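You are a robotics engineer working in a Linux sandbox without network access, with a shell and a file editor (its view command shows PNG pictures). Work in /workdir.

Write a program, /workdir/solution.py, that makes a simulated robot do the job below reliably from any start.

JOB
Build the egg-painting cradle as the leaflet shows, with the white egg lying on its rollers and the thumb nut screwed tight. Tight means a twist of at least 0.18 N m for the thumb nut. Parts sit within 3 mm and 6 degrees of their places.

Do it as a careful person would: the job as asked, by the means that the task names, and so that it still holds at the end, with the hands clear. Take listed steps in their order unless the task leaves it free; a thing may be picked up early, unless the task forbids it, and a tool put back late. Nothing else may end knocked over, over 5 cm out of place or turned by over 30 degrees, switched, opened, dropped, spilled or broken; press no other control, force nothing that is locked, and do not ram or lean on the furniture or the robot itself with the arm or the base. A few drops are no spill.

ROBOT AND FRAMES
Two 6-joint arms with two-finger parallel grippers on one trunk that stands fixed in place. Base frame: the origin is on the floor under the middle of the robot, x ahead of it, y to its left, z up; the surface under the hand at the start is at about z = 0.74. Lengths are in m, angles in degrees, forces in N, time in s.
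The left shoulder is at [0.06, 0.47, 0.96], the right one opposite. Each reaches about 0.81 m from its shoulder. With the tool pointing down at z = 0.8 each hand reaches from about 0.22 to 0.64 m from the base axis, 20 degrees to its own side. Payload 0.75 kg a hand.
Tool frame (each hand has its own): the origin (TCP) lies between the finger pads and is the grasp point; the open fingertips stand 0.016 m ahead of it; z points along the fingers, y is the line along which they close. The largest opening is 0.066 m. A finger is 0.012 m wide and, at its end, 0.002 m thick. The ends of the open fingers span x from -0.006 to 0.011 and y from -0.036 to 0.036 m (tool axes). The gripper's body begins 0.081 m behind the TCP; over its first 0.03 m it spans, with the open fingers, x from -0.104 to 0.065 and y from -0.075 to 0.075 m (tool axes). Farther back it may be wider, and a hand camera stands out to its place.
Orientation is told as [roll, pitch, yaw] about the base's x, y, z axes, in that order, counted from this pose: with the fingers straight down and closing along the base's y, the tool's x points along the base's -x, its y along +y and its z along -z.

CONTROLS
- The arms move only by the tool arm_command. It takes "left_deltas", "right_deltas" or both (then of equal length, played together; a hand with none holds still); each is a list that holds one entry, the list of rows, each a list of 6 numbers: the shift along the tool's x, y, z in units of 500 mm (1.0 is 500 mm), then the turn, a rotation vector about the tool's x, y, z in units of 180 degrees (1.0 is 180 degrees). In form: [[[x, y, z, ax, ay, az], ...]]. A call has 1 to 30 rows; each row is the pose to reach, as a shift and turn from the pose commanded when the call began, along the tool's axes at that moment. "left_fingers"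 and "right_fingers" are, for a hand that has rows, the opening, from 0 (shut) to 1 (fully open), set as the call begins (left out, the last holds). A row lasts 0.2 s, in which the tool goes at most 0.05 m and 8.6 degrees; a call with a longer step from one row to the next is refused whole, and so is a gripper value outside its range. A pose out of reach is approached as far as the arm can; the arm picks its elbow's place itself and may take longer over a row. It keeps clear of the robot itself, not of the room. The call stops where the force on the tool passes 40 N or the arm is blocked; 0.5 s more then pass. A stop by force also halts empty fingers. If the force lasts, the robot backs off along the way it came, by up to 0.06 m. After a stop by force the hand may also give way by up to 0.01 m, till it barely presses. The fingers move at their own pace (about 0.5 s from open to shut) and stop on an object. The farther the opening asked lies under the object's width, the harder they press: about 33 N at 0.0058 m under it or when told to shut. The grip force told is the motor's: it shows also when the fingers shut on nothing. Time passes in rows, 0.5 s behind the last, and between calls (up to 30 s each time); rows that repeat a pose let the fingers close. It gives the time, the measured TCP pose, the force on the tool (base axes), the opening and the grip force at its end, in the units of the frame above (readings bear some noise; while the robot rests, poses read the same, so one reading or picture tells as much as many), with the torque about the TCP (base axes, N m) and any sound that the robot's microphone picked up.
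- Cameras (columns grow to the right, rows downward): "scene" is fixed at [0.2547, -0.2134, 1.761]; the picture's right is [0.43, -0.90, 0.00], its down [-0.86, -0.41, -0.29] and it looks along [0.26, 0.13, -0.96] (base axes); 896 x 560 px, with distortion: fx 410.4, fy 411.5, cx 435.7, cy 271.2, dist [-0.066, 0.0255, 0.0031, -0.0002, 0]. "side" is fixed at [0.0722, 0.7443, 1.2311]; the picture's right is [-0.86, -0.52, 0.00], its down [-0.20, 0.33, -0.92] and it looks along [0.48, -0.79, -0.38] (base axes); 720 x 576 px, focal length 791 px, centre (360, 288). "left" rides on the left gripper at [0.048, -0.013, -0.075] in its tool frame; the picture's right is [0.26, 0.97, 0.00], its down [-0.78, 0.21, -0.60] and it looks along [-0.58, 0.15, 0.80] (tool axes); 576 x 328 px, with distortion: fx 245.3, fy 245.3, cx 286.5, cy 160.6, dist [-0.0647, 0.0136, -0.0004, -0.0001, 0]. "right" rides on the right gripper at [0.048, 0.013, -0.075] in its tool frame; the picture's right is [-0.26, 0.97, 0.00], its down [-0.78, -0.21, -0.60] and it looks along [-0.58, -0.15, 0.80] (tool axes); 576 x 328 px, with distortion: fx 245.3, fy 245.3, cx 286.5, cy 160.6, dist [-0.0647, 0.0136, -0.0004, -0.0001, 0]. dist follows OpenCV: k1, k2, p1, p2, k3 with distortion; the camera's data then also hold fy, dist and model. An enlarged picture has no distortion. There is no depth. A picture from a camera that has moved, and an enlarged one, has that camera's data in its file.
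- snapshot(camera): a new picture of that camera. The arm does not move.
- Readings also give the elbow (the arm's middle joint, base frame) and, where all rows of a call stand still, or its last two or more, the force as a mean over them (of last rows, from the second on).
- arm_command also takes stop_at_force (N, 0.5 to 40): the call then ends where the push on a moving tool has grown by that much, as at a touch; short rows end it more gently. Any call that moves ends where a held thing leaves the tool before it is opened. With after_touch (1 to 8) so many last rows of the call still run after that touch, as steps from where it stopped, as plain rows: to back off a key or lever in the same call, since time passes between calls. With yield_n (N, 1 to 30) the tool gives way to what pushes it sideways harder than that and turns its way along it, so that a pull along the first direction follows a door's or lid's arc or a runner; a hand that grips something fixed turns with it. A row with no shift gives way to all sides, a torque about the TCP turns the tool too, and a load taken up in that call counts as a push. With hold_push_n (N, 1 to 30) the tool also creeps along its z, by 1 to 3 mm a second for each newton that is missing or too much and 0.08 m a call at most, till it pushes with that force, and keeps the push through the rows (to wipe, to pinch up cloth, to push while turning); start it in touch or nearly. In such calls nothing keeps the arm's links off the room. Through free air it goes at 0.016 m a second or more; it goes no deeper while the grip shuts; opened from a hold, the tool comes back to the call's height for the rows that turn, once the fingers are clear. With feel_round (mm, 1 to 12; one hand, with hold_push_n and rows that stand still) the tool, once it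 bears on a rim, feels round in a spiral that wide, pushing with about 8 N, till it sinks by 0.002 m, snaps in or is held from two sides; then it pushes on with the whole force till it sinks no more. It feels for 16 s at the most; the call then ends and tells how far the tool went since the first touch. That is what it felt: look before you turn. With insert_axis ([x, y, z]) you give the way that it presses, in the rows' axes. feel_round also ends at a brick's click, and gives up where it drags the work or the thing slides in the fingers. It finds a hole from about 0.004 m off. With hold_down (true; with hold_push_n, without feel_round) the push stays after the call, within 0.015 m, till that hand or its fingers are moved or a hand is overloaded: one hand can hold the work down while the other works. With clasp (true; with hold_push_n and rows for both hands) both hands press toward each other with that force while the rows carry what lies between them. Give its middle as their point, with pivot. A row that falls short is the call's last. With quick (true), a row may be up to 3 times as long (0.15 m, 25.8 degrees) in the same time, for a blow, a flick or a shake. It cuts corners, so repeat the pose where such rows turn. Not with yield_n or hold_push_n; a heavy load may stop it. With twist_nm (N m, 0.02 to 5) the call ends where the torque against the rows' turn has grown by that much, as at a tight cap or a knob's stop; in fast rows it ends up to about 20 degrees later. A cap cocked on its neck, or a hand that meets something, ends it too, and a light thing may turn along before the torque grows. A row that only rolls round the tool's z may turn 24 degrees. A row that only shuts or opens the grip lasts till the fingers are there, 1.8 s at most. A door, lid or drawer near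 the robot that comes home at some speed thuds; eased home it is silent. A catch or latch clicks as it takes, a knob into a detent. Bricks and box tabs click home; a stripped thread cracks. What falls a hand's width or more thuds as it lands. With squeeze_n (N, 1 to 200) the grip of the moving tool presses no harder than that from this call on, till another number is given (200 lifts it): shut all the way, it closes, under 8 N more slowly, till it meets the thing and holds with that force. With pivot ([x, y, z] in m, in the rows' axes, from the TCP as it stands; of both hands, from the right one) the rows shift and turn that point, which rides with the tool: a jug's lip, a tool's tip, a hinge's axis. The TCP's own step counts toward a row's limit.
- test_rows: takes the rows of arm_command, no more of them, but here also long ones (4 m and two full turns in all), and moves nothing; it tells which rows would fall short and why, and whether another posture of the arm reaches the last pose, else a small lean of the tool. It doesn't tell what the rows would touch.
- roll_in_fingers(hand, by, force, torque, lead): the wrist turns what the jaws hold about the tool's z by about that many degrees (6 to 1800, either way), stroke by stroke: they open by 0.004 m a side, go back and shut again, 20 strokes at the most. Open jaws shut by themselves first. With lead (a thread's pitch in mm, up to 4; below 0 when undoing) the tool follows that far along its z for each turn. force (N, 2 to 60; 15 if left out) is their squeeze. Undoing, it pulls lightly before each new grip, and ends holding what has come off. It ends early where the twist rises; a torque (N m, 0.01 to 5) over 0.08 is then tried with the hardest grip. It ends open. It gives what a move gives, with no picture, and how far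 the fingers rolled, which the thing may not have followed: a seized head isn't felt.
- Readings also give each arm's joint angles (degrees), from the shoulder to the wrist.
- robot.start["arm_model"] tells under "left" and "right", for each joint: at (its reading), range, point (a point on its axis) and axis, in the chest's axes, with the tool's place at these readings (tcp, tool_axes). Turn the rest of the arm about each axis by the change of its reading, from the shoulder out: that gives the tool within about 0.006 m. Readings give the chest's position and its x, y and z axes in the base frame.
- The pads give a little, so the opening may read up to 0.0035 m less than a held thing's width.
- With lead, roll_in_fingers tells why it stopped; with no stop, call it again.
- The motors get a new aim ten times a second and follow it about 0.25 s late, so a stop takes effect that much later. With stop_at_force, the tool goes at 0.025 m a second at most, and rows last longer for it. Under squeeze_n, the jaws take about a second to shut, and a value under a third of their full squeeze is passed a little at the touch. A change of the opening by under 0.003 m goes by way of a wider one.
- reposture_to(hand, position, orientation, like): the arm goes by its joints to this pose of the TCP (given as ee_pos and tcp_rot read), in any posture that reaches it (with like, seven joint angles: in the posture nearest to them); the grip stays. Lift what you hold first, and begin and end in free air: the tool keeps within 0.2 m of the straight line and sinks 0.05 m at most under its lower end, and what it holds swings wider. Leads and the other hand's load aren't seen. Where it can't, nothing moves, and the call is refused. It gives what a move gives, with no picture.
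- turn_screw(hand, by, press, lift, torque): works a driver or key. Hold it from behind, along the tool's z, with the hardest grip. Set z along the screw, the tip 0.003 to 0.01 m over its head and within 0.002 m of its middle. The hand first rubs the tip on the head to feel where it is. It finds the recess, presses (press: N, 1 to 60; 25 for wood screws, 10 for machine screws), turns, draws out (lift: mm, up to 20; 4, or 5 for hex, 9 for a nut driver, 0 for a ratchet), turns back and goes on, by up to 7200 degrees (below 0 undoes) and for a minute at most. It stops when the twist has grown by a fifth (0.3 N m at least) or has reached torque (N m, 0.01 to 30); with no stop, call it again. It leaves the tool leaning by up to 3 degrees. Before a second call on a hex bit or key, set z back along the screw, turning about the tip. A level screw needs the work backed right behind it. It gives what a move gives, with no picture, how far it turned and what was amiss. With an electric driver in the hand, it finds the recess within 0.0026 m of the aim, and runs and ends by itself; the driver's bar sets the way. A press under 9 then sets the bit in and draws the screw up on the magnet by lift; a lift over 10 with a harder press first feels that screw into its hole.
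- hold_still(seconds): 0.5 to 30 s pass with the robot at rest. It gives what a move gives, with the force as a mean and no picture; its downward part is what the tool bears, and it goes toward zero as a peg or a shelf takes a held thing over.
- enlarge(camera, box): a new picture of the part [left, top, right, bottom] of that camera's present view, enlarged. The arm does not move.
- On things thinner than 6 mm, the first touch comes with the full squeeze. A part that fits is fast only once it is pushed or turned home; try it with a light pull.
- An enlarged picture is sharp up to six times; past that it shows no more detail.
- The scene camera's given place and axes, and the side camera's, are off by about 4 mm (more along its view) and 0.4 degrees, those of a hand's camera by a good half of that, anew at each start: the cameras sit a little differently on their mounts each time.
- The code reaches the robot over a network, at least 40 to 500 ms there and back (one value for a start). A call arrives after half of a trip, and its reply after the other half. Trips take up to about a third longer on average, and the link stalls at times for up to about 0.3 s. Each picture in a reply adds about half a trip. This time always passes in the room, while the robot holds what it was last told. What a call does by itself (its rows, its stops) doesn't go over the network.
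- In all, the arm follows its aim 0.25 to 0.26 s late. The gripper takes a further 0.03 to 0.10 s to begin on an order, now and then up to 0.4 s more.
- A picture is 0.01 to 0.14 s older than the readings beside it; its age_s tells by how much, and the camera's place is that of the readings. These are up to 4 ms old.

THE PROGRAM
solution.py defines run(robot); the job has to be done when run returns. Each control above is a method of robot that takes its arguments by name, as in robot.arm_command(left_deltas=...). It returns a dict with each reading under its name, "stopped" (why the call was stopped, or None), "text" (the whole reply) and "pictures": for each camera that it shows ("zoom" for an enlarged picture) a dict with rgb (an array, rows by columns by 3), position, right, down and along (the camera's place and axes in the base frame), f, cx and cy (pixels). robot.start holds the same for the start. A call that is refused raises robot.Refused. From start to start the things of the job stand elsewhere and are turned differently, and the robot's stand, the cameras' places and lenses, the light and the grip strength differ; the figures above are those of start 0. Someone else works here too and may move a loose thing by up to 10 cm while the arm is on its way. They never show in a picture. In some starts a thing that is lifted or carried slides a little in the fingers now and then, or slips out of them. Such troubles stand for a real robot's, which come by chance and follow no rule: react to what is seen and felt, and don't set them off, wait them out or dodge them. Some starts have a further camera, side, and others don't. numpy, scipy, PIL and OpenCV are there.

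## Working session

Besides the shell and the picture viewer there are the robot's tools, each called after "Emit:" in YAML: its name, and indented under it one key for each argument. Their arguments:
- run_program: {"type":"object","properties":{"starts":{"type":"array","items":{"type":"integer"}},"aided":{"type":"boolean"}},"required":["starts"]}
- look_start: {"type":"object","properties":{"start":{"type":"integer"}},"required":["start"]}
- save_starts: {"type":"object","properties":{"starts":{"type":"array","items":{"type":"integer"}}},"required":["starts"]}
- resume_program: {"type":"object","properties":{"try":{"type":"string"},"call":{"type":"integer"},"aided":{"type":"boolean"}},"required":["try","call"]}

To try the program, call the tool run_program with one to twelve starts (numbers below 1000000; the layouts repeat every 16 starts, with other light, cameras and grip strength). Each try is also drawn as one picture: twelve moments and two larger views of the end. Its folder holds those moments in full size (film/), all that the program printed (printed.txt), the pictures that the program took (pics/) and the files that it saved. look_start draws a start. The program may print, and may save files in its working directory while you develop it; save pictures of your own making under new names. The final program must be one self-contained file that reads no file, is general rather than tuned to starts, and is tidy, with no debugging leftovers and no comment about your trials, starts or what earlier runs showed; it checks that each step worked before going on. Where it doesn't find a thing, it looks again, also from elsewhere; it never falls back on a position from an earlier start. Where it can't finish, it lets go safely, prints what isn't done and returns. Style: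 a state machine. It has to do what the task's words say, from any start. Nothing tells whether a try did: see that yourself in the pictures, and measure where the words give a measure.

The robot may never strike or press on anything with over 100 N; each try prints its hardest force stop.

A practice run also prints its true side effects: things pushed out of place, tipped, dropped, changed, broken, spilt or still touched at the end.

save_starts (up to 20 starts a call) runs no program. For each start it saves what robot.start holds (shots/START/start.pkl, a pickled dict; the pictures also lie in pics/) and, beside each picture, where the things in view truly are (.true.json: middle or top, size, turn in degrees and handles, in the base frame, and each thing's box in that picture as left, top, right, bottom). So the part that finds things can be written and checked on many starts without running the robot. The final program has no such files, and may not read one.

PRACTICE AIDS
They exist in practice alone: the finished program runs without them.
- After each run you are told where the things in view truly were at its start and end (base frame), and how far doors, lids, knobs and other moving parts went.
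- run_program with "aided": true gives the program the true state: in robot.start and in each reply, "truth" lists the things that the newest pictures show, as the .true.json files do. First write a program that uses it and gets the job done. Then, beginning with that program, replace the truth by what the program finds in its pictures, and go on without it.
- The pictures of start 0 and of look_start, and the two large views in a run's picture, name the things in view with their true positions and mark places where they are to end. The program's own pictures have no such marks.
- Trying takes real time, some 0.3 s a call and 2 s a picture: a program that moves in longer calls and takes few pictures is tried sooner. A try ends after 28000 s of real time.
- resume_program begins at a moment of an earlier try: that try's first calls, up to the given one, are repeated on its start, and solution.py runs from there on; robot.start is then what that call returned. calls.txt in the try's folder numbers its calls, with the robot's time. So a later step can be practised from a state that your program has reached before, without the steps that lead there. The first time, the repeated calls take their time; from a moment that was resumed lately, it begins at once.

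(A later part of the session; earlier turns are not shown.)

View /tmp/m.png

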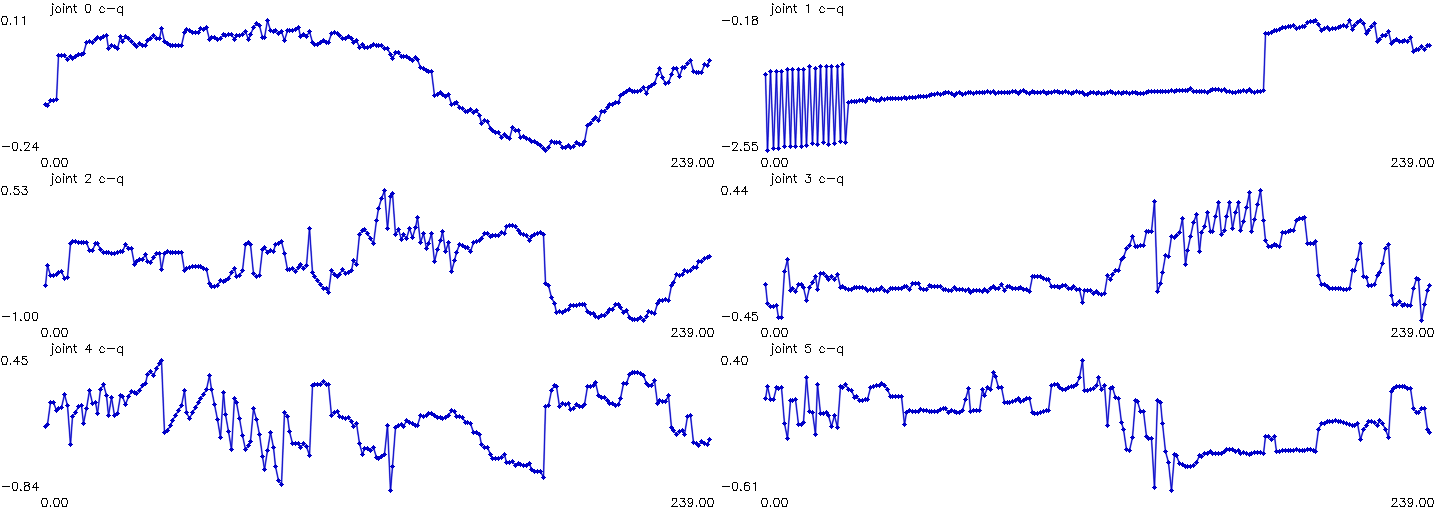

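```bash
cd /workdir && ls -la src dev runs && cat src/00_head.py src/10_geometry.py
```

```text
dev:
total 36
drwxr-xr-x 2 agent agent 4096 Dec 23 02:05 .
drwxr-xr-x 8 agent agent 4096 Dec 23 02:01 ..
-rw-r--r-- 1 agent agent 2206 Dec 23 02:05 ba.py
-rw-r--r-- 1 agent agent 1167 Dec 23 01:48 basic.py
-rw-r--r-- 1 agent agent 2896 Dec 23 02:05 geo.py
-rw-r--r-- 1 agent agent 3422 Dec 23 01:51 kin.py
-rw-r--r-- 1 agent agent 1494 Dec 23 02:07 lib.py
-rw-r--r-- 1 agent agent  809 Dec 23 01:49 mont.py
-rw-r--r-- 1 agent agent  925 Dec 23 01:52 plot.py

runs:
total 68
drwxr-xr-x 17 agent agent 4096 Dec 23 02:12 .
drwxr-xr-x  8 agent agent 4096 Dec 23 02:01 ..
drwxr-xr-x  4 agent agent 4096 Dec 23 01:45 001_start0
drwxr-xr-x  4 agent agent 4096 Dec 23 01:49 003_start0
drwxr-xr-x  4 agent agent 4096 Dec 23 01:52 004_start0
drwxr-xr-x  4 agent agent 4096 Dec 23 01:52 004_start2
drwxr-xr-x  4 agent agent 4096 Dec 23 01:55 005_start0
drwxr-xr-x  4 agent agent 4096 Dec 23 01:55 005_start2
drwxr-xr-x  4 agent agent 4096 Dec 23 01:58 006_start0
drwxr-xr-x  4 agent agent 4096 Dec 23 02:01 007_start2
drwxr-xr-x  4 agent agent 4096 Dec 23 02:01 007_start5
drwxr-xr-x  4 agent agent 4096 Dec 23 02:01 007_start8
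drwxr-xr-x  4 agent agent 4096 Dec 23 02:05 008_start2
drwxr-xr-x  4 agent agent 4096 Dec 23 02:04 008_start5
drwxr-xr-x  4 agent agent 4096 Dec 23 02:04 008_start8
drwxr-xr-x  4 agent agent 4096 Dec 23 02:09 009_start8
drwxr-xr-x  4 agent agent 4096 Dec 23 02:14 010_start0

src:
total 36
drwxr-xr-x 2 agent agent  4096 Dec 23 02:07 .
drwxr-xr-x 8 agent agent  4096 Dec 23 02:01 ..
-rw-r--r-- 1 agent agent   542 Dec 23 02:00 00_head.py
-rw-r--r-- 1 agent agent  6443 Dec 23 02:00 10_geometry.py
-rw-r--r-- 1 agent agent  3479 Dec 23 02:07 20_shapes.py
-rw-r--r-- 1 agent agent 10078 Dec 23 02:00 30_vision.py
"""Builds the egg-painting cradle."""

import itertools

import cv2
import numpy as np
from scipy.sparse.csgraph import connected_components
from scipy.spatial import ConvexHull
from scipy.spatial.transform import Rotation

COLOURS = {
    "wood": (185, 148, 100), "teal": (68, 112, 116), "blue": (70, 120, 190), "orange": (210, 108, 48),
    "red": (180, 45, 48), "steel": (135, 135, 138), "black": (38, 38, 40), "white": (215, 212, 208),
    "brass": (135, 98, 32), "slot": (62, 44, 26), "unsure": (38, 38, 40),
}
MATERIALS = list(COLOURS)
# ---------------------------------------------------------------- geometry

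MM = 0.001
X, Y, Z = np.eye(3)


def unit(v):
    return v / np.maximum(np.linalg.norm(v, axis=-1, keepdims=True), 1e-12)


def pose(position=(0, 0, 0), axes=np.eye(3)):
    T = np.eye(4)
    T[:3, :3], T[:3, 3] = axes, position
    return T


def shift(x=0.0, y=0.0, z=0.0):
    return pose((x, y, z))


def turn(axis, degrees):
    return pose(axes=cv2.Rodrigues(np.radians(degrees) * np.asarray(axis, float))[0])


def inverse(T):
    return pose(-T[:3, :3].T @ T[:3, 3], T[:3, :3].T)


def apply(T, points):
    return np.asarray(points) @ T[:3, :3].T + T[:3, 3]


def nudged(T, step):
    """T shifted by step[:3] and turned about its own origin by step[3:] (base axes)."""
    return pose(T[:3, 3] + step[:3], cv2.Rodrigues(np.array(step[3:], float))[0] @ T[:3, :3])


def difference(A, B):
    """The step for which nudged(B, step) is A."""
    return np.r_[A[:3, 3] - B[:3, 3], Rotation.from_matrix(A[:3, :3] @ B[:3, :3].T).as_rotvec()]


def angle_between(a, b):
    return float(np.degrees(np.arccos(np.clip(unit(a) @ unit(b), -1, 1))))


def heading(v):
    return float(np.degrees(np.arctan2(v[1], v[0])))


def spread(mm, degrees, axes=np.eye(3)):
    """Square root of a pose's covariance, from deviations along and about the given axes."""
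    deviations = np.r_[np.ones(3) * mm * MM, np.radians(np.ones(3) * degrees)]
    return np.kron(np.eye(2), axes) * deviations


class Solid:
    """A convex piece of one material, less its convex holes. Corners are given in mm."""

    CREASE = np.cos(np.radians(35))

    def __init__(self, corners, material, holes=()):
        self.material, self.holes = MATERIALS.index(material), holes
        corners = np.asarray(corners, float) * MM
        hull = ConvexHull(corners)
        self.corners = corners[hull.vertices]
        self.centre = (corners.min(0) + corners.max(0)) / 2
        self.radius = np.linalg.norm(corners - self.centre, axis=1).max()
        _, first, plane_of = np.unique(hull.equations.round(5) + 0.0, axis=0,
                                       return_index=True, return_inverse=True)
        self.normals, self.offsets = hull.equations[first, :3], hull.equations[first, 3]
        points, tangents, faces = [], [], []
        for facet, triangle in enumerate(hull.simplices):
            for k, other in enumerate(hull.neighbors[facet]):
                if plane_of[facet] < plane_of[other]:
                    a, b = corners[np.delete(triangle, k)]
                    n = max(1, round(np.linalg.norm(b - a) / MM))
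                    points.append(a + np.outer((np.arange(n) + 0.5) / n, b - a))
                    tangents.append(np.tile((b - a) / n, (n, 1)))
                    faces.append(np.tile([plane_of[facet], plane_of[other]], (n, 1)))
        self.points, self.tangents, self.faces = map(np.vstack, (points, tangents, faces))
        self.sharp = np.prod(self.normals[self.faces], axis=1).sum(1) < self.CREASE
        smooth = np.zeros((len(first),) * 2, bool)
        smooth[tuple(self.faces[~self.sharp].T)] = True
        self.patches = connected_components(smooth, directed=False)[1]

    def edges(self, eye):
        """Points and tangents of the creases and outlines that face the eye."""
        facing = (self.normals @ eye + self.offsets > 0)[self.faces].sum(1)
        chosen = [(self, (facing == 1) | (facing == 2) & self.sharp)]
        chosen += [(hole, hole.sharp) for hole in self.holes]
        return (np.vstack([s.points[m] for s, m in chosen]),
                np.vstack([s.tangents[m] for s, m in chosen]))

    def span(self, eye, rays):
        """Where rays enter and leave the hull, and through which planes."""
        slope = rays @ self.normals.T + 1e-15
        reach = -(self.normals @ eye + self.offsets) / slope
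        enter, leave = np.where(slope < 0, reach, -np.inf), np.where(slope > 0, reach, np.inf)
        return enter.max(1), leave.min(1), enter.argmax(1), leave.argmin(1)

    def cast(self, eye, rays):
        """Distance, material, smooth patch and normal at which each ray meets the solid."""
        near, far, plane, _ = self.span(eye, rays)
        material = np.full(len(rays), self.material)
        patch, normal = self.patches[plane], self.normals[plane]
        for k, hole in enumerate(self.holes):
            enter, leave, _, plane = hole.span(eye, rays)
            m = (enter <= near + 1e-7) & (near < leave)
            near[m], material[m], normal[m] = leave[m], hole.material, -hole.normals[plane[m]]
            patch[m] = 30 * (k + 1) + hole.patches[plane[m]]
        return np.where((near < far - 1e-7) & (near > 0), near, np.inf), material, patch, normal

    def distance(self, points):
        """A lower bound of the distance to the hull; below zero inside."""
        return (points @ self.normals.T + self.offsets).max(-1)


def prism(outline, low, high, axis=2):
    return np.vstack([np.insert(np.asarray(outline, float), axis, end, axis=1) for end in (low, high)])


def box(x, y, z):
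    return np.array(list(itertools.product(x, y, z)), float)


def circle(radius, x=0.0, y=0.0, sides=28):
    a = np.arange(sides) * 2 * np.pi / sides
    return np.c_[x + radius * np.cos(a), y + radius * np.sin(a)]


class Body:
    """A rigid thing: its solids and where it is believed to be."""

    def __init__(self, name, solids, T=np.eye(4)):
        self.name, self.solids, self.T = name, solids, T

    @property
    def position(self):
        return self.T[:3, 3]


def cast(bodies, eye, rays):
    """Distance, material, patch number and normal of the first surface on each unit ray."""
    n = len(rays)
    near, normal = np.full(n, np.inf), np.tile(Z, (n, 1))
    material, patch = np.full(n, MATERIALS.index("wood")), np.full(n, -1)
    count = itertools.count(step=100)
    for body in bodies:
        R = body.T[:3, :3]
        own_eye, own_rays = (eye - body.position) @ R, rays @ R
        for solid, number in zip(body.solids, count):
            to = solid.centre - own_eye
            close = np.flatnonzero(to @ to - (own_rays @ to) ** 2 < solid.radius ** 2)
            if len(close):
                t, m, p, v = solid.cast(own_eye, own_rays[close])
                first = t < near[close]
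                i = close[first]
                near[i], material[i], patch[i], normal[i] = t[first], m[first], number + p[first], v[first] @ R.T
    return near, material, patch, normal
```

```bash
cd /workdir && cat src/20_shapes.py src/30_vision.py
```

```text
# ---------------------------------------------------------------- the kit's shapes (mm)
# Board and base: origin on the table, x from the slots toward the post, z up.
# Loose parts: origin in their middle, x along their length.

BOARD_TOP, BASE_TOP, POST_TOP, STUD_TOP = 6, 26, 126, 144
SLOT_X, SLOT_Y, POST_X, NOTCH_X = -15, 50, 32, 17
PLATE_SHOULDER, PLATE_TOP, NOTCH_FLOOR = -17, 29, 17
GUIDE_HOLE_X = 10


def rod(radius, start, end, material):
    return Solid(prism(circle(radius), start, end, axis=0), material)


def board_shape():
    rails = [Solid(box((15, 103), (y - 4, y + 4), (BOARD_TOP, 28)), "wood",
                   [Solid(prism([(x - 3, 20), (x + 3, 20), (x + 6, 28), (x - 6, 28)], y - 4, y + 4, axis=1), "wood")
                    for x in (33, 85)]) for y in (-140, -240)]
    return [Solid(box((-120, 120), (-280, 280), (0, BOARD_TOP - 0.005)), "wood"),
            Solid(box((-120, 120), (-280, 280), (BOARD_TOP - 0.005, BOARD_TOP)), "teal"),
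            Solid(box((22, 78), (141, 229), (BOARD_TOP, 19.5)), "wood"),
            Solid(box((-82, -38), (157, 213), (BOARD_TOP, 15.5)), "wood",
                  [Solid(box((-74, -46), (165, 205), (7, 15.5)), "wood")])] + rails


def base_shape():
    slots = [Solid(box((SLOT_X - 20.35, SLOT_X + 20.35), (y - 4.33, y + 4.33), (12, BASE_TOP)), "slot")
             for y in (-SLOT_Y, SLOT_Y)]
    tenon = np.vstack([box((-6, 6), (-6, 6), (POST_TOP, 134.5)), box((-5, 5), (-5, 5), (135.5,))]) + POST_X * X
    stud = np.vstack([prism(circle(3, sides=16), 135.5, 143), prism(circle(2, sides=16), 143, STUD_TOP)]) + POST_X * X
    return [Solid(box((-70, 55), (-90, 90), (BOARD_TOP, BASE_TOP)), "wood", slots),
            Solid(box((POST_X - 15, POST_X + 15), (-11, 11), (BASE_TOP, POST_TOP)), "wood"),
            Solid(tenon, "wood"), Solid(stud, "steel")]


def plate_shape():
    outlines = [[(-32, PLATE_SHOULDER), (32, PLATE_SHOULDER), (32, NOTCH_FLOOR), (-32, NOTCH_FLOOR)],
                [(s * x, z) for s in (-1, 1) for x, z in ((13.7, NOTCH_FLOOR), (13.7, 26.6), (11.3, PLATE_TOP))]]
    outlines += [[(s * x, z) for x, z in ((20.3, NOTCH_FLOOR), (32, NOTCH_FLOOR), (32, PLATE_TOP),
                                          (22.7, PLATE_TOP), (20.3, 26.6))] for s in (-1, 1)]
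    return ([Solid(prism(outline, -4, 4, axis=1), "blue") for outline in outlines]
            + [Solid(box((-20, 20), (-4, 4), (-29, PLATE_SHOULDER)), "wood")])


def roller_shape(knob):
    solids = [rod(3, -57, 57, "steel")]
    for s in (-1, 1):
        solids += [rod(11, 11 * s, 17 * s, "black"), rod(6, 57 * s, 61 * s, "steel")]
    if knob:
        solids.append(Solid(np.vstack([prism(circle(11), 63, 74, axis=0), prism(circle(9), 61, 76, axis=0)]), "red"))
    return solids


def egg_shape():
    angles = np.linspace(0.08, np.pi - 0.08, 18)
    return [Solid(np.vstack([np.insert(circle(np.sin(a) * (22 - 1.7 * np.cos(a))), 0, 29 * np.cos(a), axis=1)
                             for a in angles]), "white")]


def guide_shape():
    outline = np.vstack([circle(r, x, s * (12 - r)) for r, x in ((11, -39), (5, 45)) for s in (-1, 1)])
    square = box((-6.3, 6.3), (-6.3, 6.3), (-5, 5)) + GUIDE_HOLE_X * X
    return [Solid(prism(outline, -5, 5), "orange", [Solid(square, "slot"), Solid(prism(circle(5, -37), -5, 5), "slot")])]


def nut_shape():
    return [Solid(prism(circle(14), -3, 7), "brass", [Solid(prism(circle(3.3, sides=16), -3, 7), "slot")]),
            Solid(prism(circle(8), -7, -3), "brass")]
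# ---------------------------------------------------------------- fitting shapes to pictures

def tone(rgb):
    """Two hue figures and a brightness, in units of their usual scatter. Light cancels in differences."""
    mix = np.array([[7, 0, -7], [-5, 10, -5], [0.9, 0.9, 0.9]], np.float32)
    return np.log(np.asarray(rgb, np.float32) + 12) @ mix.T


TONES = tone(list(COLOURS.values()))


def sample(image, uv):
    """Bilinear values at an (a, b, 2) array of pixel places."""
    return cv2.remap(image, np.ascontiguousarray(uv, np.float32), None, cv2.INTER_LINEAR,
                     borderMode=cv2.BORDER_REPLICATE)


def camera_pose(picture):
    axes = np.array([picture["right"], picture["down"], picture["along"]]).T
    return pose(picture["position"], Rotation.from_matrix(axes).as_matrix())


class View:
    """An enlarged picture (these have no distortion) and where its camera is believed to be."""

    def __init__(self, picture, T):
        self.T, self.f = T, picture["f"]
        self.centre = np.array([picture["cx"], picture["cy"]]) - 0.5
        self.rgb = cv2.GaussianBlur(picture["rgb"].astype(np.float32), (0, 0), 0.7)
        self.tones = tone(self.rgb)
        self.size = np.array(self.rgb.shape[1::-1])

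    @property
    def eye(self):
        return self.T[:3, 3]

    def project(self, points):
        p = (points - self.eye) @ self.T[:3, :3]
        return self.f * p[..., :2] / np.maximum(p[..., 2:], 1e-4) + self.centre

    def shows(self, uv, margin=4):
        return ((uv > margin) & (uv < self.size - 1 - margin)).all(-1)

    def rays(self, uv):
        return unit(np.c_[(uv - self.centre) / self.f, np.ones(len(uv))]) @ self.T[:3, :3].T

    def on_level(self, uv, z):
        rays = self.rays(uv)
        return self.eye + rays * (z - self.eye[2]) / np.minimum(rays[:, 2:], -1e-3)


class Edges:
    """The edge points of some bodies that a view should show, with the colour step expected at each."""

    def __init__(self, view, bodies, others, spacing=4.0):
        self.view, self.bodies = view, bodies
        points, tangents, owner = [], [], []
        for k, body in enumerate(bodies):
            for solid in body.solids:
                p, t = solid.edges(apply(inverse(body.T), view.eye))
                points.append(apply(body.T, p))
                tangents.append(t @ body.T[:3, :3].T)
                owner.append(np.full(len(p), k))
        points, tangents, owner = map(np.concatenate, (points, tangents, owner))
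        uv = view.project(points)
        along = view.project(points + tangents) - uv
        run = np.cumsum(np.minimum(np.linalg.norm(along, axis=1), spacing) * view.shows(uv)) // spacing
        i = np.flatnonzero(np.diff(run, prepend=0) > 0)
        scene = list(bodies) + list(others)
        across = unit(along[:, ::-1] * [1, -1])
        offsets = np.array([-0.1, 0.1, -2.0, 2.0])[:, None, None]
        hits = cast(scene, view.eye, view.rays((uv[i] + offsets * across[i]).reshape(-1, 2)))
        near, material, patch = (h.reshape(4, -1) for h in hits[:3])
        normal = hits[3].reshape(4, -1, 3)
        beyond = near[:2] - np.linalg.norm(points[i] - view.eye, axis=1)
        visible = (beyond.max(0) > -0.5 * MM) & (beyond.min(0) < 0.5 * MM) & (beyond.min(0) > -6 * MM)
        alone = (patch[:2] == patch[2:]).all(0)
        differs = (material[0] != material[1]) | ((normal[0] * normal[1]).sum(1) < Solid.CREASE)
        keep = visible & alone & differs & (material != MATERIALS.index("unsure")).all(0)
        i = i[keep]
        self.points, self.uv, self.across, self.owner = points[i], uv[i], across[i], owner[i]
        self.step = TONES[material[1, keep]] - TONES[material[0, keep]]
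        self.contrast = np.linalg.norm(self.step, axis=1)

    def likeness(self, step, i=slice(None)):
        """From 0 to 1: how well colour steps of shape (points, n, 3) agree with the expected ones."""
        contrast = self.contrast[i, None]
        along = np.einsum("pnc,pc->pn", step, unit(self.step[i]))
        size = np.sqrt(np.einsum("pnc,pnc->pn", step, step)) + 1e-6
        border = np.clip(along / (0.6 * contrast + 1e-6), 0, 1) * np.clip(2.5 * along / size - 1.2, 0, 1)
        fold = 0.4 * np.clip(np.abs(step[..., 2]) / 0.6, 0, 1) * np.clip(2 * np.abs(step[..., 2]) / size - 0.5, 0, 1)
        return np.where(contrast > 0.5, border, fold)

    def match(self, reach):
        """For each point, how far across the picture's edge lies (pixels), and how well it matches."""
        s = np.arange(-reach - 2, reach + 2.01, 0.5)
        line = self.uv[:, None] + s[:, None] * self.across[:, None]
        aside = self.across[:, None, ::-1] * [1, -1]
        rgb = sum(sample(self.view.rgb, line + k * aside) for k in (-1.2, 0, 1.2)) / 3
        tones = tone(rgb)
        like = self.likeness(tones[:, 8:] - tones[:, :-8])
        slope = np.linalg.norm(rgb[:, 5:-1] - rgb[:, 1:-5], axis=2)
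        before, here, after = slope[:, :-2], slope[:, 1:-1], slope[:, 2:]
        like *= (here >= before) & (here > after) & (here > 5)
        best = np.arange(len(like)), (like * np.sqrt(here) * np.exp(-(s[4:-4] / reach) ** 2)).argmax(1)
        fine = 0.25 * (after - before)[best] / np.maximum((2 * here - before - after)[best], 1e-3)
        return s[4:-4][best[1]] + np.clip(fine, -0.25, 0.25), like[best]

    def flow(self, unknowns):
        """How the points move in the picture with the unknowns' scaled steps: (points, 2, 6 n)."""
        R = self.view.T[:3, :3]
        p = (self.points - self.view.eye) @ R
        by_point = (R.T[:2] - p[:, :2, None] / p[:, 2:, None] * R[:, 2]) * self.view.f / p[:, 2:, None]
        columns = []
        for u in unknowns:
            sign = np.array([b in u.riders for b in self.bodies], float)[self.owner] - (self.view in u.riders)
            arm = (self.points - u.T[:3, 3])[:, None]
            columns.append(sign[:, None, None] * np.concatenate([by_point, np.cross(arm, by_point)], 2) @ u.spread)
        return np.concatenate(columns, 2)


class Unknown:
    """A pose to be fitted, how far it may be off, and the bodies and views that move with it."""

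    def __init__(self, T, spread_, riders):
        self.T, self.start, self.spread, self.riders = T, T, spread_, riders

    def set(self, scaled_step):
        T = nudged(self.start, self.spread @ scaled_step)
        change = T @ inverse(self.T)
        for rider in self.riders:
            rider.T = change @ rider.T
        self.T = T


class Fit:
    """Moves the unknowns till the bodies' edges lie on those in the views."""

    PIXEL_NOISE = 0.8

    def __init__(self, views, unknowns, bodies, others=(), search=True):
        self.views, self.unknowns, self.bodies, self.others = views, unknowns, bodies, others
        self.x = np.zeros(6 * len(unknowns))
        self.covariance = np.eye(len(self.x))
        self.found = dict.fromkeys(bodies, 0)
        self.expected = dict.fromkeys(bodies, 0)
        if search:
            self.search()
        for reach in (5, 3, 2):
            self.refine(reach)

    def edges(self):
        every = [Edges(view, self.bodies, self.others) for view in self.views]
        return [e for e in every if len(e.uv)]

    def move(self, step):
        self.x = self.x + step
        for unknown, x in zip(self.unknowns, self.x.reshape(-1, 6)):
            unknown.set(x)

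    def search(self, tries=700):
        """Random search from coarse to fine, for a start from which refining can't go astray."""
        random = np.random.default_rng(0)
        sets = []
        for e in self.edges():
            flow = e.flow(self.unknowns).astype(np.float32)
            i = random.permutation(np.flatnonzero((e.contrast > 0.5) & flow.any((1, 2))))[:260]
            if len(i):
                sets.append((e, i, flow[i]))
        if not sets:
            return
        x = random.normal(size=(2 * tries, len(self.x)))
        x[0], scatter = 0, 0.45
        for _ in range(5):
            score = -0.5 * (x ** 2).sum(1)
            for e, i, flow in sets:
                width = np.clip(0.6 * scatter * np.linalg.norm(np.einsum("pc,pcx->px", e.across[i], flow), axis=1), 1.5, 9)
                uv = (flow @ x.T.astype(np.float32)).transpose(0, 2, 1) + e.uv[i, None].astype(np.float32)
                half = (e.across[i] * width[:, None])[:, None].astype(np.float32)
                score += 0.5 * e.likeness(sample(e.view.tones, uv + half) - sample(e.view.tones, uv - half), i).sum(0)
            best = x[np.argsort(-score)[:14]]
            x = np.vstack([best, best[random.integers(14, size=tries)] + 0.7 * scatter * random.normal(size=(tries, len(self.x)))])
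            scatter *= 0.5
        self.move(best[0])

    def refine(self, reach):
        sets = self.edges()
        if not sets:
            return
        J = np.vstack([np.einsum("pc,pcx->px", e.across, e.flow(self.unknowns)) for e in sets])
        offset, like = np.hstack([e.match(reach) for e in sets])
        step = np.zeros(len(self.x))
        for scale in np.geomspace(reach, 0.5, 6):
            weight = like / (1 + ((offset - J @ step) / scale) ** 2) ** 2 / self.PIXEL_NOISE ** 2
            self.covariance = np.linalg.inv(J.T * weight @ J + np.eye(len(step)))
            step = self.covariance @ (J.T @ (weight * offset) - self.x)
        self.move(step)
        owner, clear = np.concatenate([e.owner for e in sets]), np.concatenate([e.contrast for e in sets]) > 0.5
        hit = clear & (like > 0.3) & (np.abs(offset - J @ step) < 1.0)
        for k, body in enumerate(self.bodies):
            self.found[body], self.expected[body] = int(hit[owner == k].sum()), int(clear[owner == k].sum())

    def share(self, *bodies):
        """The part of these bodies' expected edge points that was found; few points count for less."""
        bodies = bodies or self.bodies
        return sum(self.found[b] for b in bodies) / (sum(self.expected[b] for b in bodies) + 5)

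    def uncertainty(self, unknown):
        k = 6 * self.unknowns.index(unknown)
        return unknown.spread @ self.covariance[k:k + 6, k:k + 6] @ unknown.spread.T
```

```bash
cd /workdir && cat dev/lib.py dev/kin.py dev/mont.py
```

```text
import glob,json,pickle,sys,time
for _f in sorted(glob.glob('/workdir/src/*.py')): exec(compile(open(_f).read(),_f,'exec'))
np.set_printoptions(precision=2,suppress=True,linewidth=170)
def loadpic(f):
    j=json.load(open(f[:-4]+'.json')); j['rgb']=cv2.imread(f)[:,:,::-1].copy(); return j
def draw(view,bodies,others=(),scale=1,reach=3):
    im=cv2.resize(np.clip(view.rgb[:,:,::-1],0,255).astype(np.uint8),None,fx=scale,fy=scale,interpolation=cv2.INTER_CUBIC)
    e=Edges(view,bodies,others)
    if len(e.uv):
        o,l=e.match(reach)
        for uv,a,b,c in zip(e.uv,o,l,e.contrast):
            col=(0,255,0) if b>0.2 and abs(a)<1 else ((0,0,255) if c>0.5 else (255,0,255))
            cv2.circle(im,tuple(int(v) for v in ((uv+.5)*scale-.5)*16),14,col,-1,cv2.LINE_AA,4)
    return im
def dd(A,B):
    d=difference(A,B); return np.r_[d[:3]*1e3,np.degrees(d[3:])]
SH={'project board':board_shape(),'cradle base':base_shape(),'bearing plate':plate_shape(),'plain roller':roller_shape(0),'drive roller':roller_shape(1),'wooden egg':egg_shape(),'pen guide':guide_shape(),'thumb nut':nut_shape()}
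def truthbodies(things,S=SH):
    B=[]
    for o in things:
        n=o['name']
        if n not in S: continue
        T=pose(o['centre'])@turn(Z,o['yaw']+(0 if 'roller' in n or 'egg' in n else 90))
        if n=='project board': T[2,3]=0.74
        if n=='cradle base': T=T@shift(0.0075);T[2,3]=0.74
        if n=='drive roller': T=T@shift(-0.0075)
        B.append(Body(n,S[n],T))
    return B
import numpy as np, pickle, time
from scipy.spatial.transform import Rotation as Rot
DOWN=np.diag([-1.,1,-1])
def rpy(r): return Rot.from_euler('xyz',r,degrees=True).as_matrix()@DOWN
def to_rpy(R): return Rot.from_matrix(R@DOWN).as_euler('xyz',degrees=True)
def rz(a): a=np.radians(a);c,s=np.cos(a),np.sin(a);return np.array([[c,-s,0],[s,c,0],[0,0,1]])
def ry(a): a=np.radians(a);c,s=np.cos(a),np.sin(a);return np.array([[c,0,s],[0,1,0],[-s,0,c]])
def rx(a): a=np.radians(a);c,s=np.cos(a),np.sin(a);return np.array([[1,0,0],[0,c,-s],[0,s,c]])
def pose(p=(0,0,0),R=np.eye(3)):
    T=np.eye(4);T[:3,:3]=R;T[:3,3]=p;return T
L1,L2,L3,OFF=0.30585,0.3,0.1997,11.227
def sh(s): return np.array([0.06,-0.47*s,0.96])
def fk(q,s):
    A=rz(s*q[0]); e=sh(s)+A@ry(q[1]+OFF)[:,2]*L1
    B=A@ry(q[1]+q[2]); w=e+B[:,2]*L2
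    R=B@rz(s*q[3])@ry(q[4])@rz(s*q[5])
    return pose(w+R[:,2]*L3,R)
def ik(T,s):
    w=T[:3,3]-T[:3,2]*L3-sh(s); d=np.linalg.norm(w)
    a=np.degrees(np.arctan2(w[1],w[0]))
    b=np.arccos(np.clip((d*d-L1*L1-L2*L2)/(2*L1*L2),-1,1))
    u=np.arctan2(np.hypot(w[0],w[1]),w[2])-np.arctan2(L2*np.sin(b),L1+L2*np.cos(b))
    q2=np.degrees(u)-OFF;q3=np.degrees(b)+OFF
    M=(rz(a)@ry(q2+q3)).T@T[:3,:3]
    return np.array([s*a,q2,q3,s*np.degrees(np.arctan2(M[1,2],M[0,2])),np.degrees(np.arccos(M[2,2])),s*np.degrees(np.arctan2(M[2,1],-M[2,0]))])
def jac(q,s):
    T=fk(q,s);J=np.zeros((6,6))
    for i in range(6):
        d=np.array(q,float);d[i]+=1e-3;U=fk(d,s)
        J[:3,i]=(U[:3,3]-T[:3,3])/np.radians(1e-3);J[3:,i]=Rot.from_matrix(U[:3,:3]@T[:3,:3].T).as_rotvec()/np.radians(1e-3)
    return J
def qread(r,k): return np.delete(np.array(r[k+'_joint angles']),2)
def Tread(r,k): return pose(r[k+'_ee_pos'],rpy(r[k+'_tcp_rot']))
def qfine(r,k):
    s=1 if k=='right' else -1
    q=qread(r,k);T=Tread(r,k);U=fk(q,s);J=jac(q,s)*np.pi/180
    e=np.r_[T[:3,3]-U[:3,3],Rot.from_matrix(T[:3,:3]@U[:3,:3].T).as_rotvec()]
    W=np.r_[[1/1e-4]*3,[1/np.radians(.04)]*3]
    return q+np.linalg.lstsq(np.vstack([J*W[:,None],np.eye(6)/.04]),np.r_[e*W,np.zeros(6)],rcond=None)[0]
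class Arm:
    def __init__(a,robot,side):
        a.r=robot; a.k=side; a.s=1 if side=='right' else -1; a.last=robot.start; a.cmd=Tread(a.last,side)
    def repost(a,T):
        a.last=a.r.reposture_to(hand=a.k,position=list(T[:3,3]),orientation=list(to_rpy(T[:3,:3])),like=list(np.insert(ik(T,a.s),2,0)));a.cmd=T;return a.last
    def rows(a,Ts,fingers=None,**kw):
        rows=[]
        for T in Ts:
            D=np.linalg.inv(a.cmd)@T
            rows.append([float(x) for x in np.r_[D[:3,3]/0.5,Rot.from_matrix(D[:3,:3]).as_rotvec()/np.pi]])
        g={a.k+'_deltas':[rows]}
        if fingers is not None: g[a.k+'_fingers']=fingers
        a.last=a.r.arm_command(**g,**kw); a.cmd=Ts[-1]
        if a.last['stopped']: print('STOP',a.last['stopped']); a.cmd=Tread(a.last,a.k)
        return a.last
    def go(a,T,step=0.04,hold=0,**kw):
        d=T[:3,3]-a.cmd[:3,3]; w=Rot.from_matrix(T[:3,:3]@a.cmd[:3,:3].T).as_rotvec()
        n=int(max(1,np.ceil(np.linalg.norm(d)/step),np.ceil(np.degrees(np.linalg.norm(w))/8)))
        Ts=[pose(a.cmd[:3,3]+d*k/n,Rot.from_rotvec(w*k/n).as_matrix()@a.cmd[:3,:3]) for k in range(1,n+1)]
        return a.rows(Ts+[Ts[-1]]*hold,**kw)
    def show(s,tag=''):
        l=s.last;k=s.k
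        print(tag,'t',l['t'],l[k+'_ee_pos'],l[k+'_tcp_rot'],'F',l[k+'_ft_force'],l[k+'_torque'],l[k+'_width'],l['stopped'])
import sys,cv2,numpy as np
def mont(out,files,cols=2,w=None):
    ims=[cv2.imread(f) if isinstance(f,str) else f for f in files]
    w=w or ims[0].shape[1]; h=int(ims[0].shape[0]*w/ims[0].shape[1])
    o=[]
    for im,f in zip(ims,files):
        s=min(w/im.shape[1],h/im.shape[0]); r=cv2.resize(im,None,fx=s,fy=s,interpolation=cv2.INTER_AREA if s<1 else cv2.INTER_CUBIC)
        c=np.zeros((h,w,3),np.uint8); c[:min(h,r.shape[0]),:min(w,r.shape[1])]=r[:h,:w]
        if isinstance(f,str): cv2.putText(c,f.split('/')[-1][:-4],(3,12),0,0.4,(0,255,255),1)
        o.append(c)
    while len(o)%cols: o.append(np.zeros_like(o[0]))
    cv2.imwrite(out,np.vstack([np.hstack(o[i:i+cols]) for i in range(0,len(o),cols)]))
if __name__=='__main__':
    mont('/tmp/m.png',sys.argv[3:],int(sys.argv[1]),int(sys.argv[2]))
```

View /workdir/start0/pics/000_scene.png

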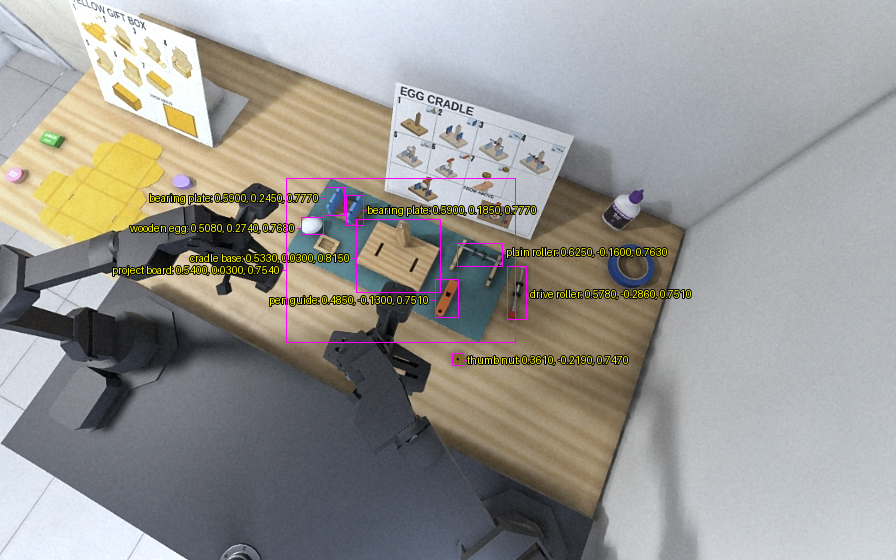

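View /workdir/start0/pics/000_side.png

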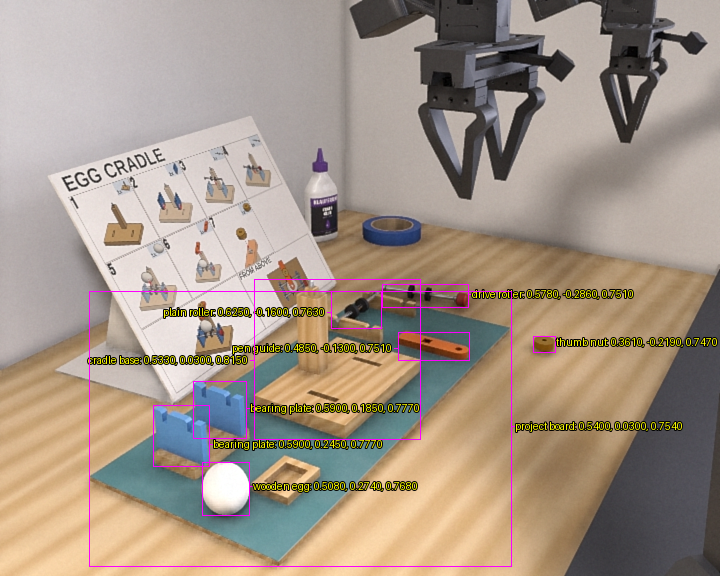

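```bash
cd /workdir && ls runs/001_start0 runs/001_start0/pics runs/003_start0/pics runs/004_start0/pics runs/008_start8 | head -100; cat shots/0/pics/*scene.true.json | head -c 3500
```

```text
runs/001_start0:
calls.txt
film
film.png
pics
printed.txt
solution.py

runs/001_start0/pics:
000_left.json
000_left.png
000_right.json
000_right.png
000_scene.json
000_scene.png
000_side.json
000_side.png
001_zoom.json
001_zoom.png
002_zoom.json
002_zoom.png
003_zoom.json
003_zoom.png
004_zoom.json
004_zoom.png
005_zoom.json
005_zoom.png
006_zoom.json
006_zoom.png
007_zoom.json
007_zoom.png
008_zoom.json
008_zoom.png
009_zoom.json
009_zoom.png
010_zoom.json
010_zoom.png
011_zoom.json
011_zoom.png
012_zoom.json
012_zoom.png
013_zoom.json
013_zoom.png
014_zoom.json
014_zoom.png
015_zoom.json
015_zoom.png
016_zoom.json
016_zoom.png
017_zoom.json
017_zoom.png
018_zoom.json
018_zoom.png

runs/003_start0/pics:
000_left.json
000_left.png
000_right.json
000_right.png
000_scene.json
000_scene.png
000_side.json
000_side.png
007_left.json
007_left.png
012_left.json
012_left.png
018_left.json
018_left.png
028_left.json
028_left.png
038_left.json
038_left.png
048_left.json
048_left.png
059_left.json
059_left.png
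069_left.json
069_left.png
079_left.json
079_left.png
082_scene.json
082_scene.png
083_side.json
083_side.png
085_left.json
085_left.png
086_zoom.json
086_zoom.png
087_zoom.json
087_zoom.png

runs/004_start0/pics:
000_left.json
000_left.png
000_right.json
000_right.png
000_scene.json
000_scene.png
000_side.json
{"time_s": 0.0, "things": [{"name": "bearing plate", "centre": [0.59, 0.245, 0.777], "size": [0.008, 0.064, 0.058], "yaw": -90.0, "tilt": 0, "foot_top_z": [0.748, 0.806], "box": [325, 187, 344, 215]}, {"name": "bearing plate", "centre": [0.59, 0.185, 0.777], "size": [0.008, 0.064, 0.058], "yaw": -90.0, "tilt": 0, "foot_top_z": [0.748, 0.806], "box": [346, 195, 363, 225]}, {"name": "plain roller", "centre": [0.625, -0.16, 0.763], "size": [0.122, 0.022, 0.022], "yaw": -90.0, "tilt": 10, "foot_top_z": [0.75, 0.776], "box": [457, 243, 502, 266]}, {"name": "drive roller", "centre": [0.578, -0.286, 0.751], "size": [0.137, 0.022, 0.022], "yaw": -171.0, "tilt": 0, "foot_top_z": [0.74, 0.762], "box": [507, 266, 526, 319]}, {"name": "wooden egg", "centre": [0.508, 0.274, 0.768], "size": [0.058, 0.044, 0.044], "yaw": -43.0, "tilt": 0, "foot_top_z": [0.746, 0.79], "box": [301, 217, 323, 234]}, {"name": "pen guide", "centre": [0.485, -0.13, 0.751], "size": [0.024, 0.1, 0.01], "yaw": -90.0, "tilt": 0, "foot_top_z": [0.746, 0.756], "box": [435, 279, 458, 317]}, {"name": "thumb nut", "centre": [0.361, -0.219, 0.747], "size": [0.028, 0.028, 0.014], "yaw": -100.0, "tilt": 0, "foot_top_z": [0.74, 0.754], "box": [452, 353, 463, 365]}, {"name": "cradle base", "centre": [0.533, 0.03, 0.815], "size": [0.18, 0.125, 0.138], "yaw": -90.0, "tilt": 0, "foot_top_z": [0.746, 0.884], "box": [356, 219, 440, 292]}, {"name": "project board", "centre": [0.54, 0.03, 0.754], "size": [0.56, 0.24, 0.028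], "yaw": -90.0, "tilt": 0, "foot_top_z": [0.74, 0.768], "box": [286, 178, 515, 342]}]}
```

```bash
cd /workdir && cat runs/001_start0/calls.txt | head -30; python3 dev/mont.py 6 300 runs/001_start0/pics/0*zoom.png
```

```text
1 0.1 s enlarge
2 0.2 s enlarge
3 0.3 s enlarge
4 0.4 s enlarge
5 0.5 s enlarge
6 0.6 s enlarge
7 0.7 s enlarge
8 0.8 s enlarge
9 0.9 s enlarge
10 1.0 s enlarge
11 1.1 s enlarge
12 1.2 s enlarge
13 1.2 s enlarge
14 1.4 s enlarge
15 1.4 s enlarge
16 1.5 s enlarge
17 1.6 s enlarge
18 1.7 s enlarge
```

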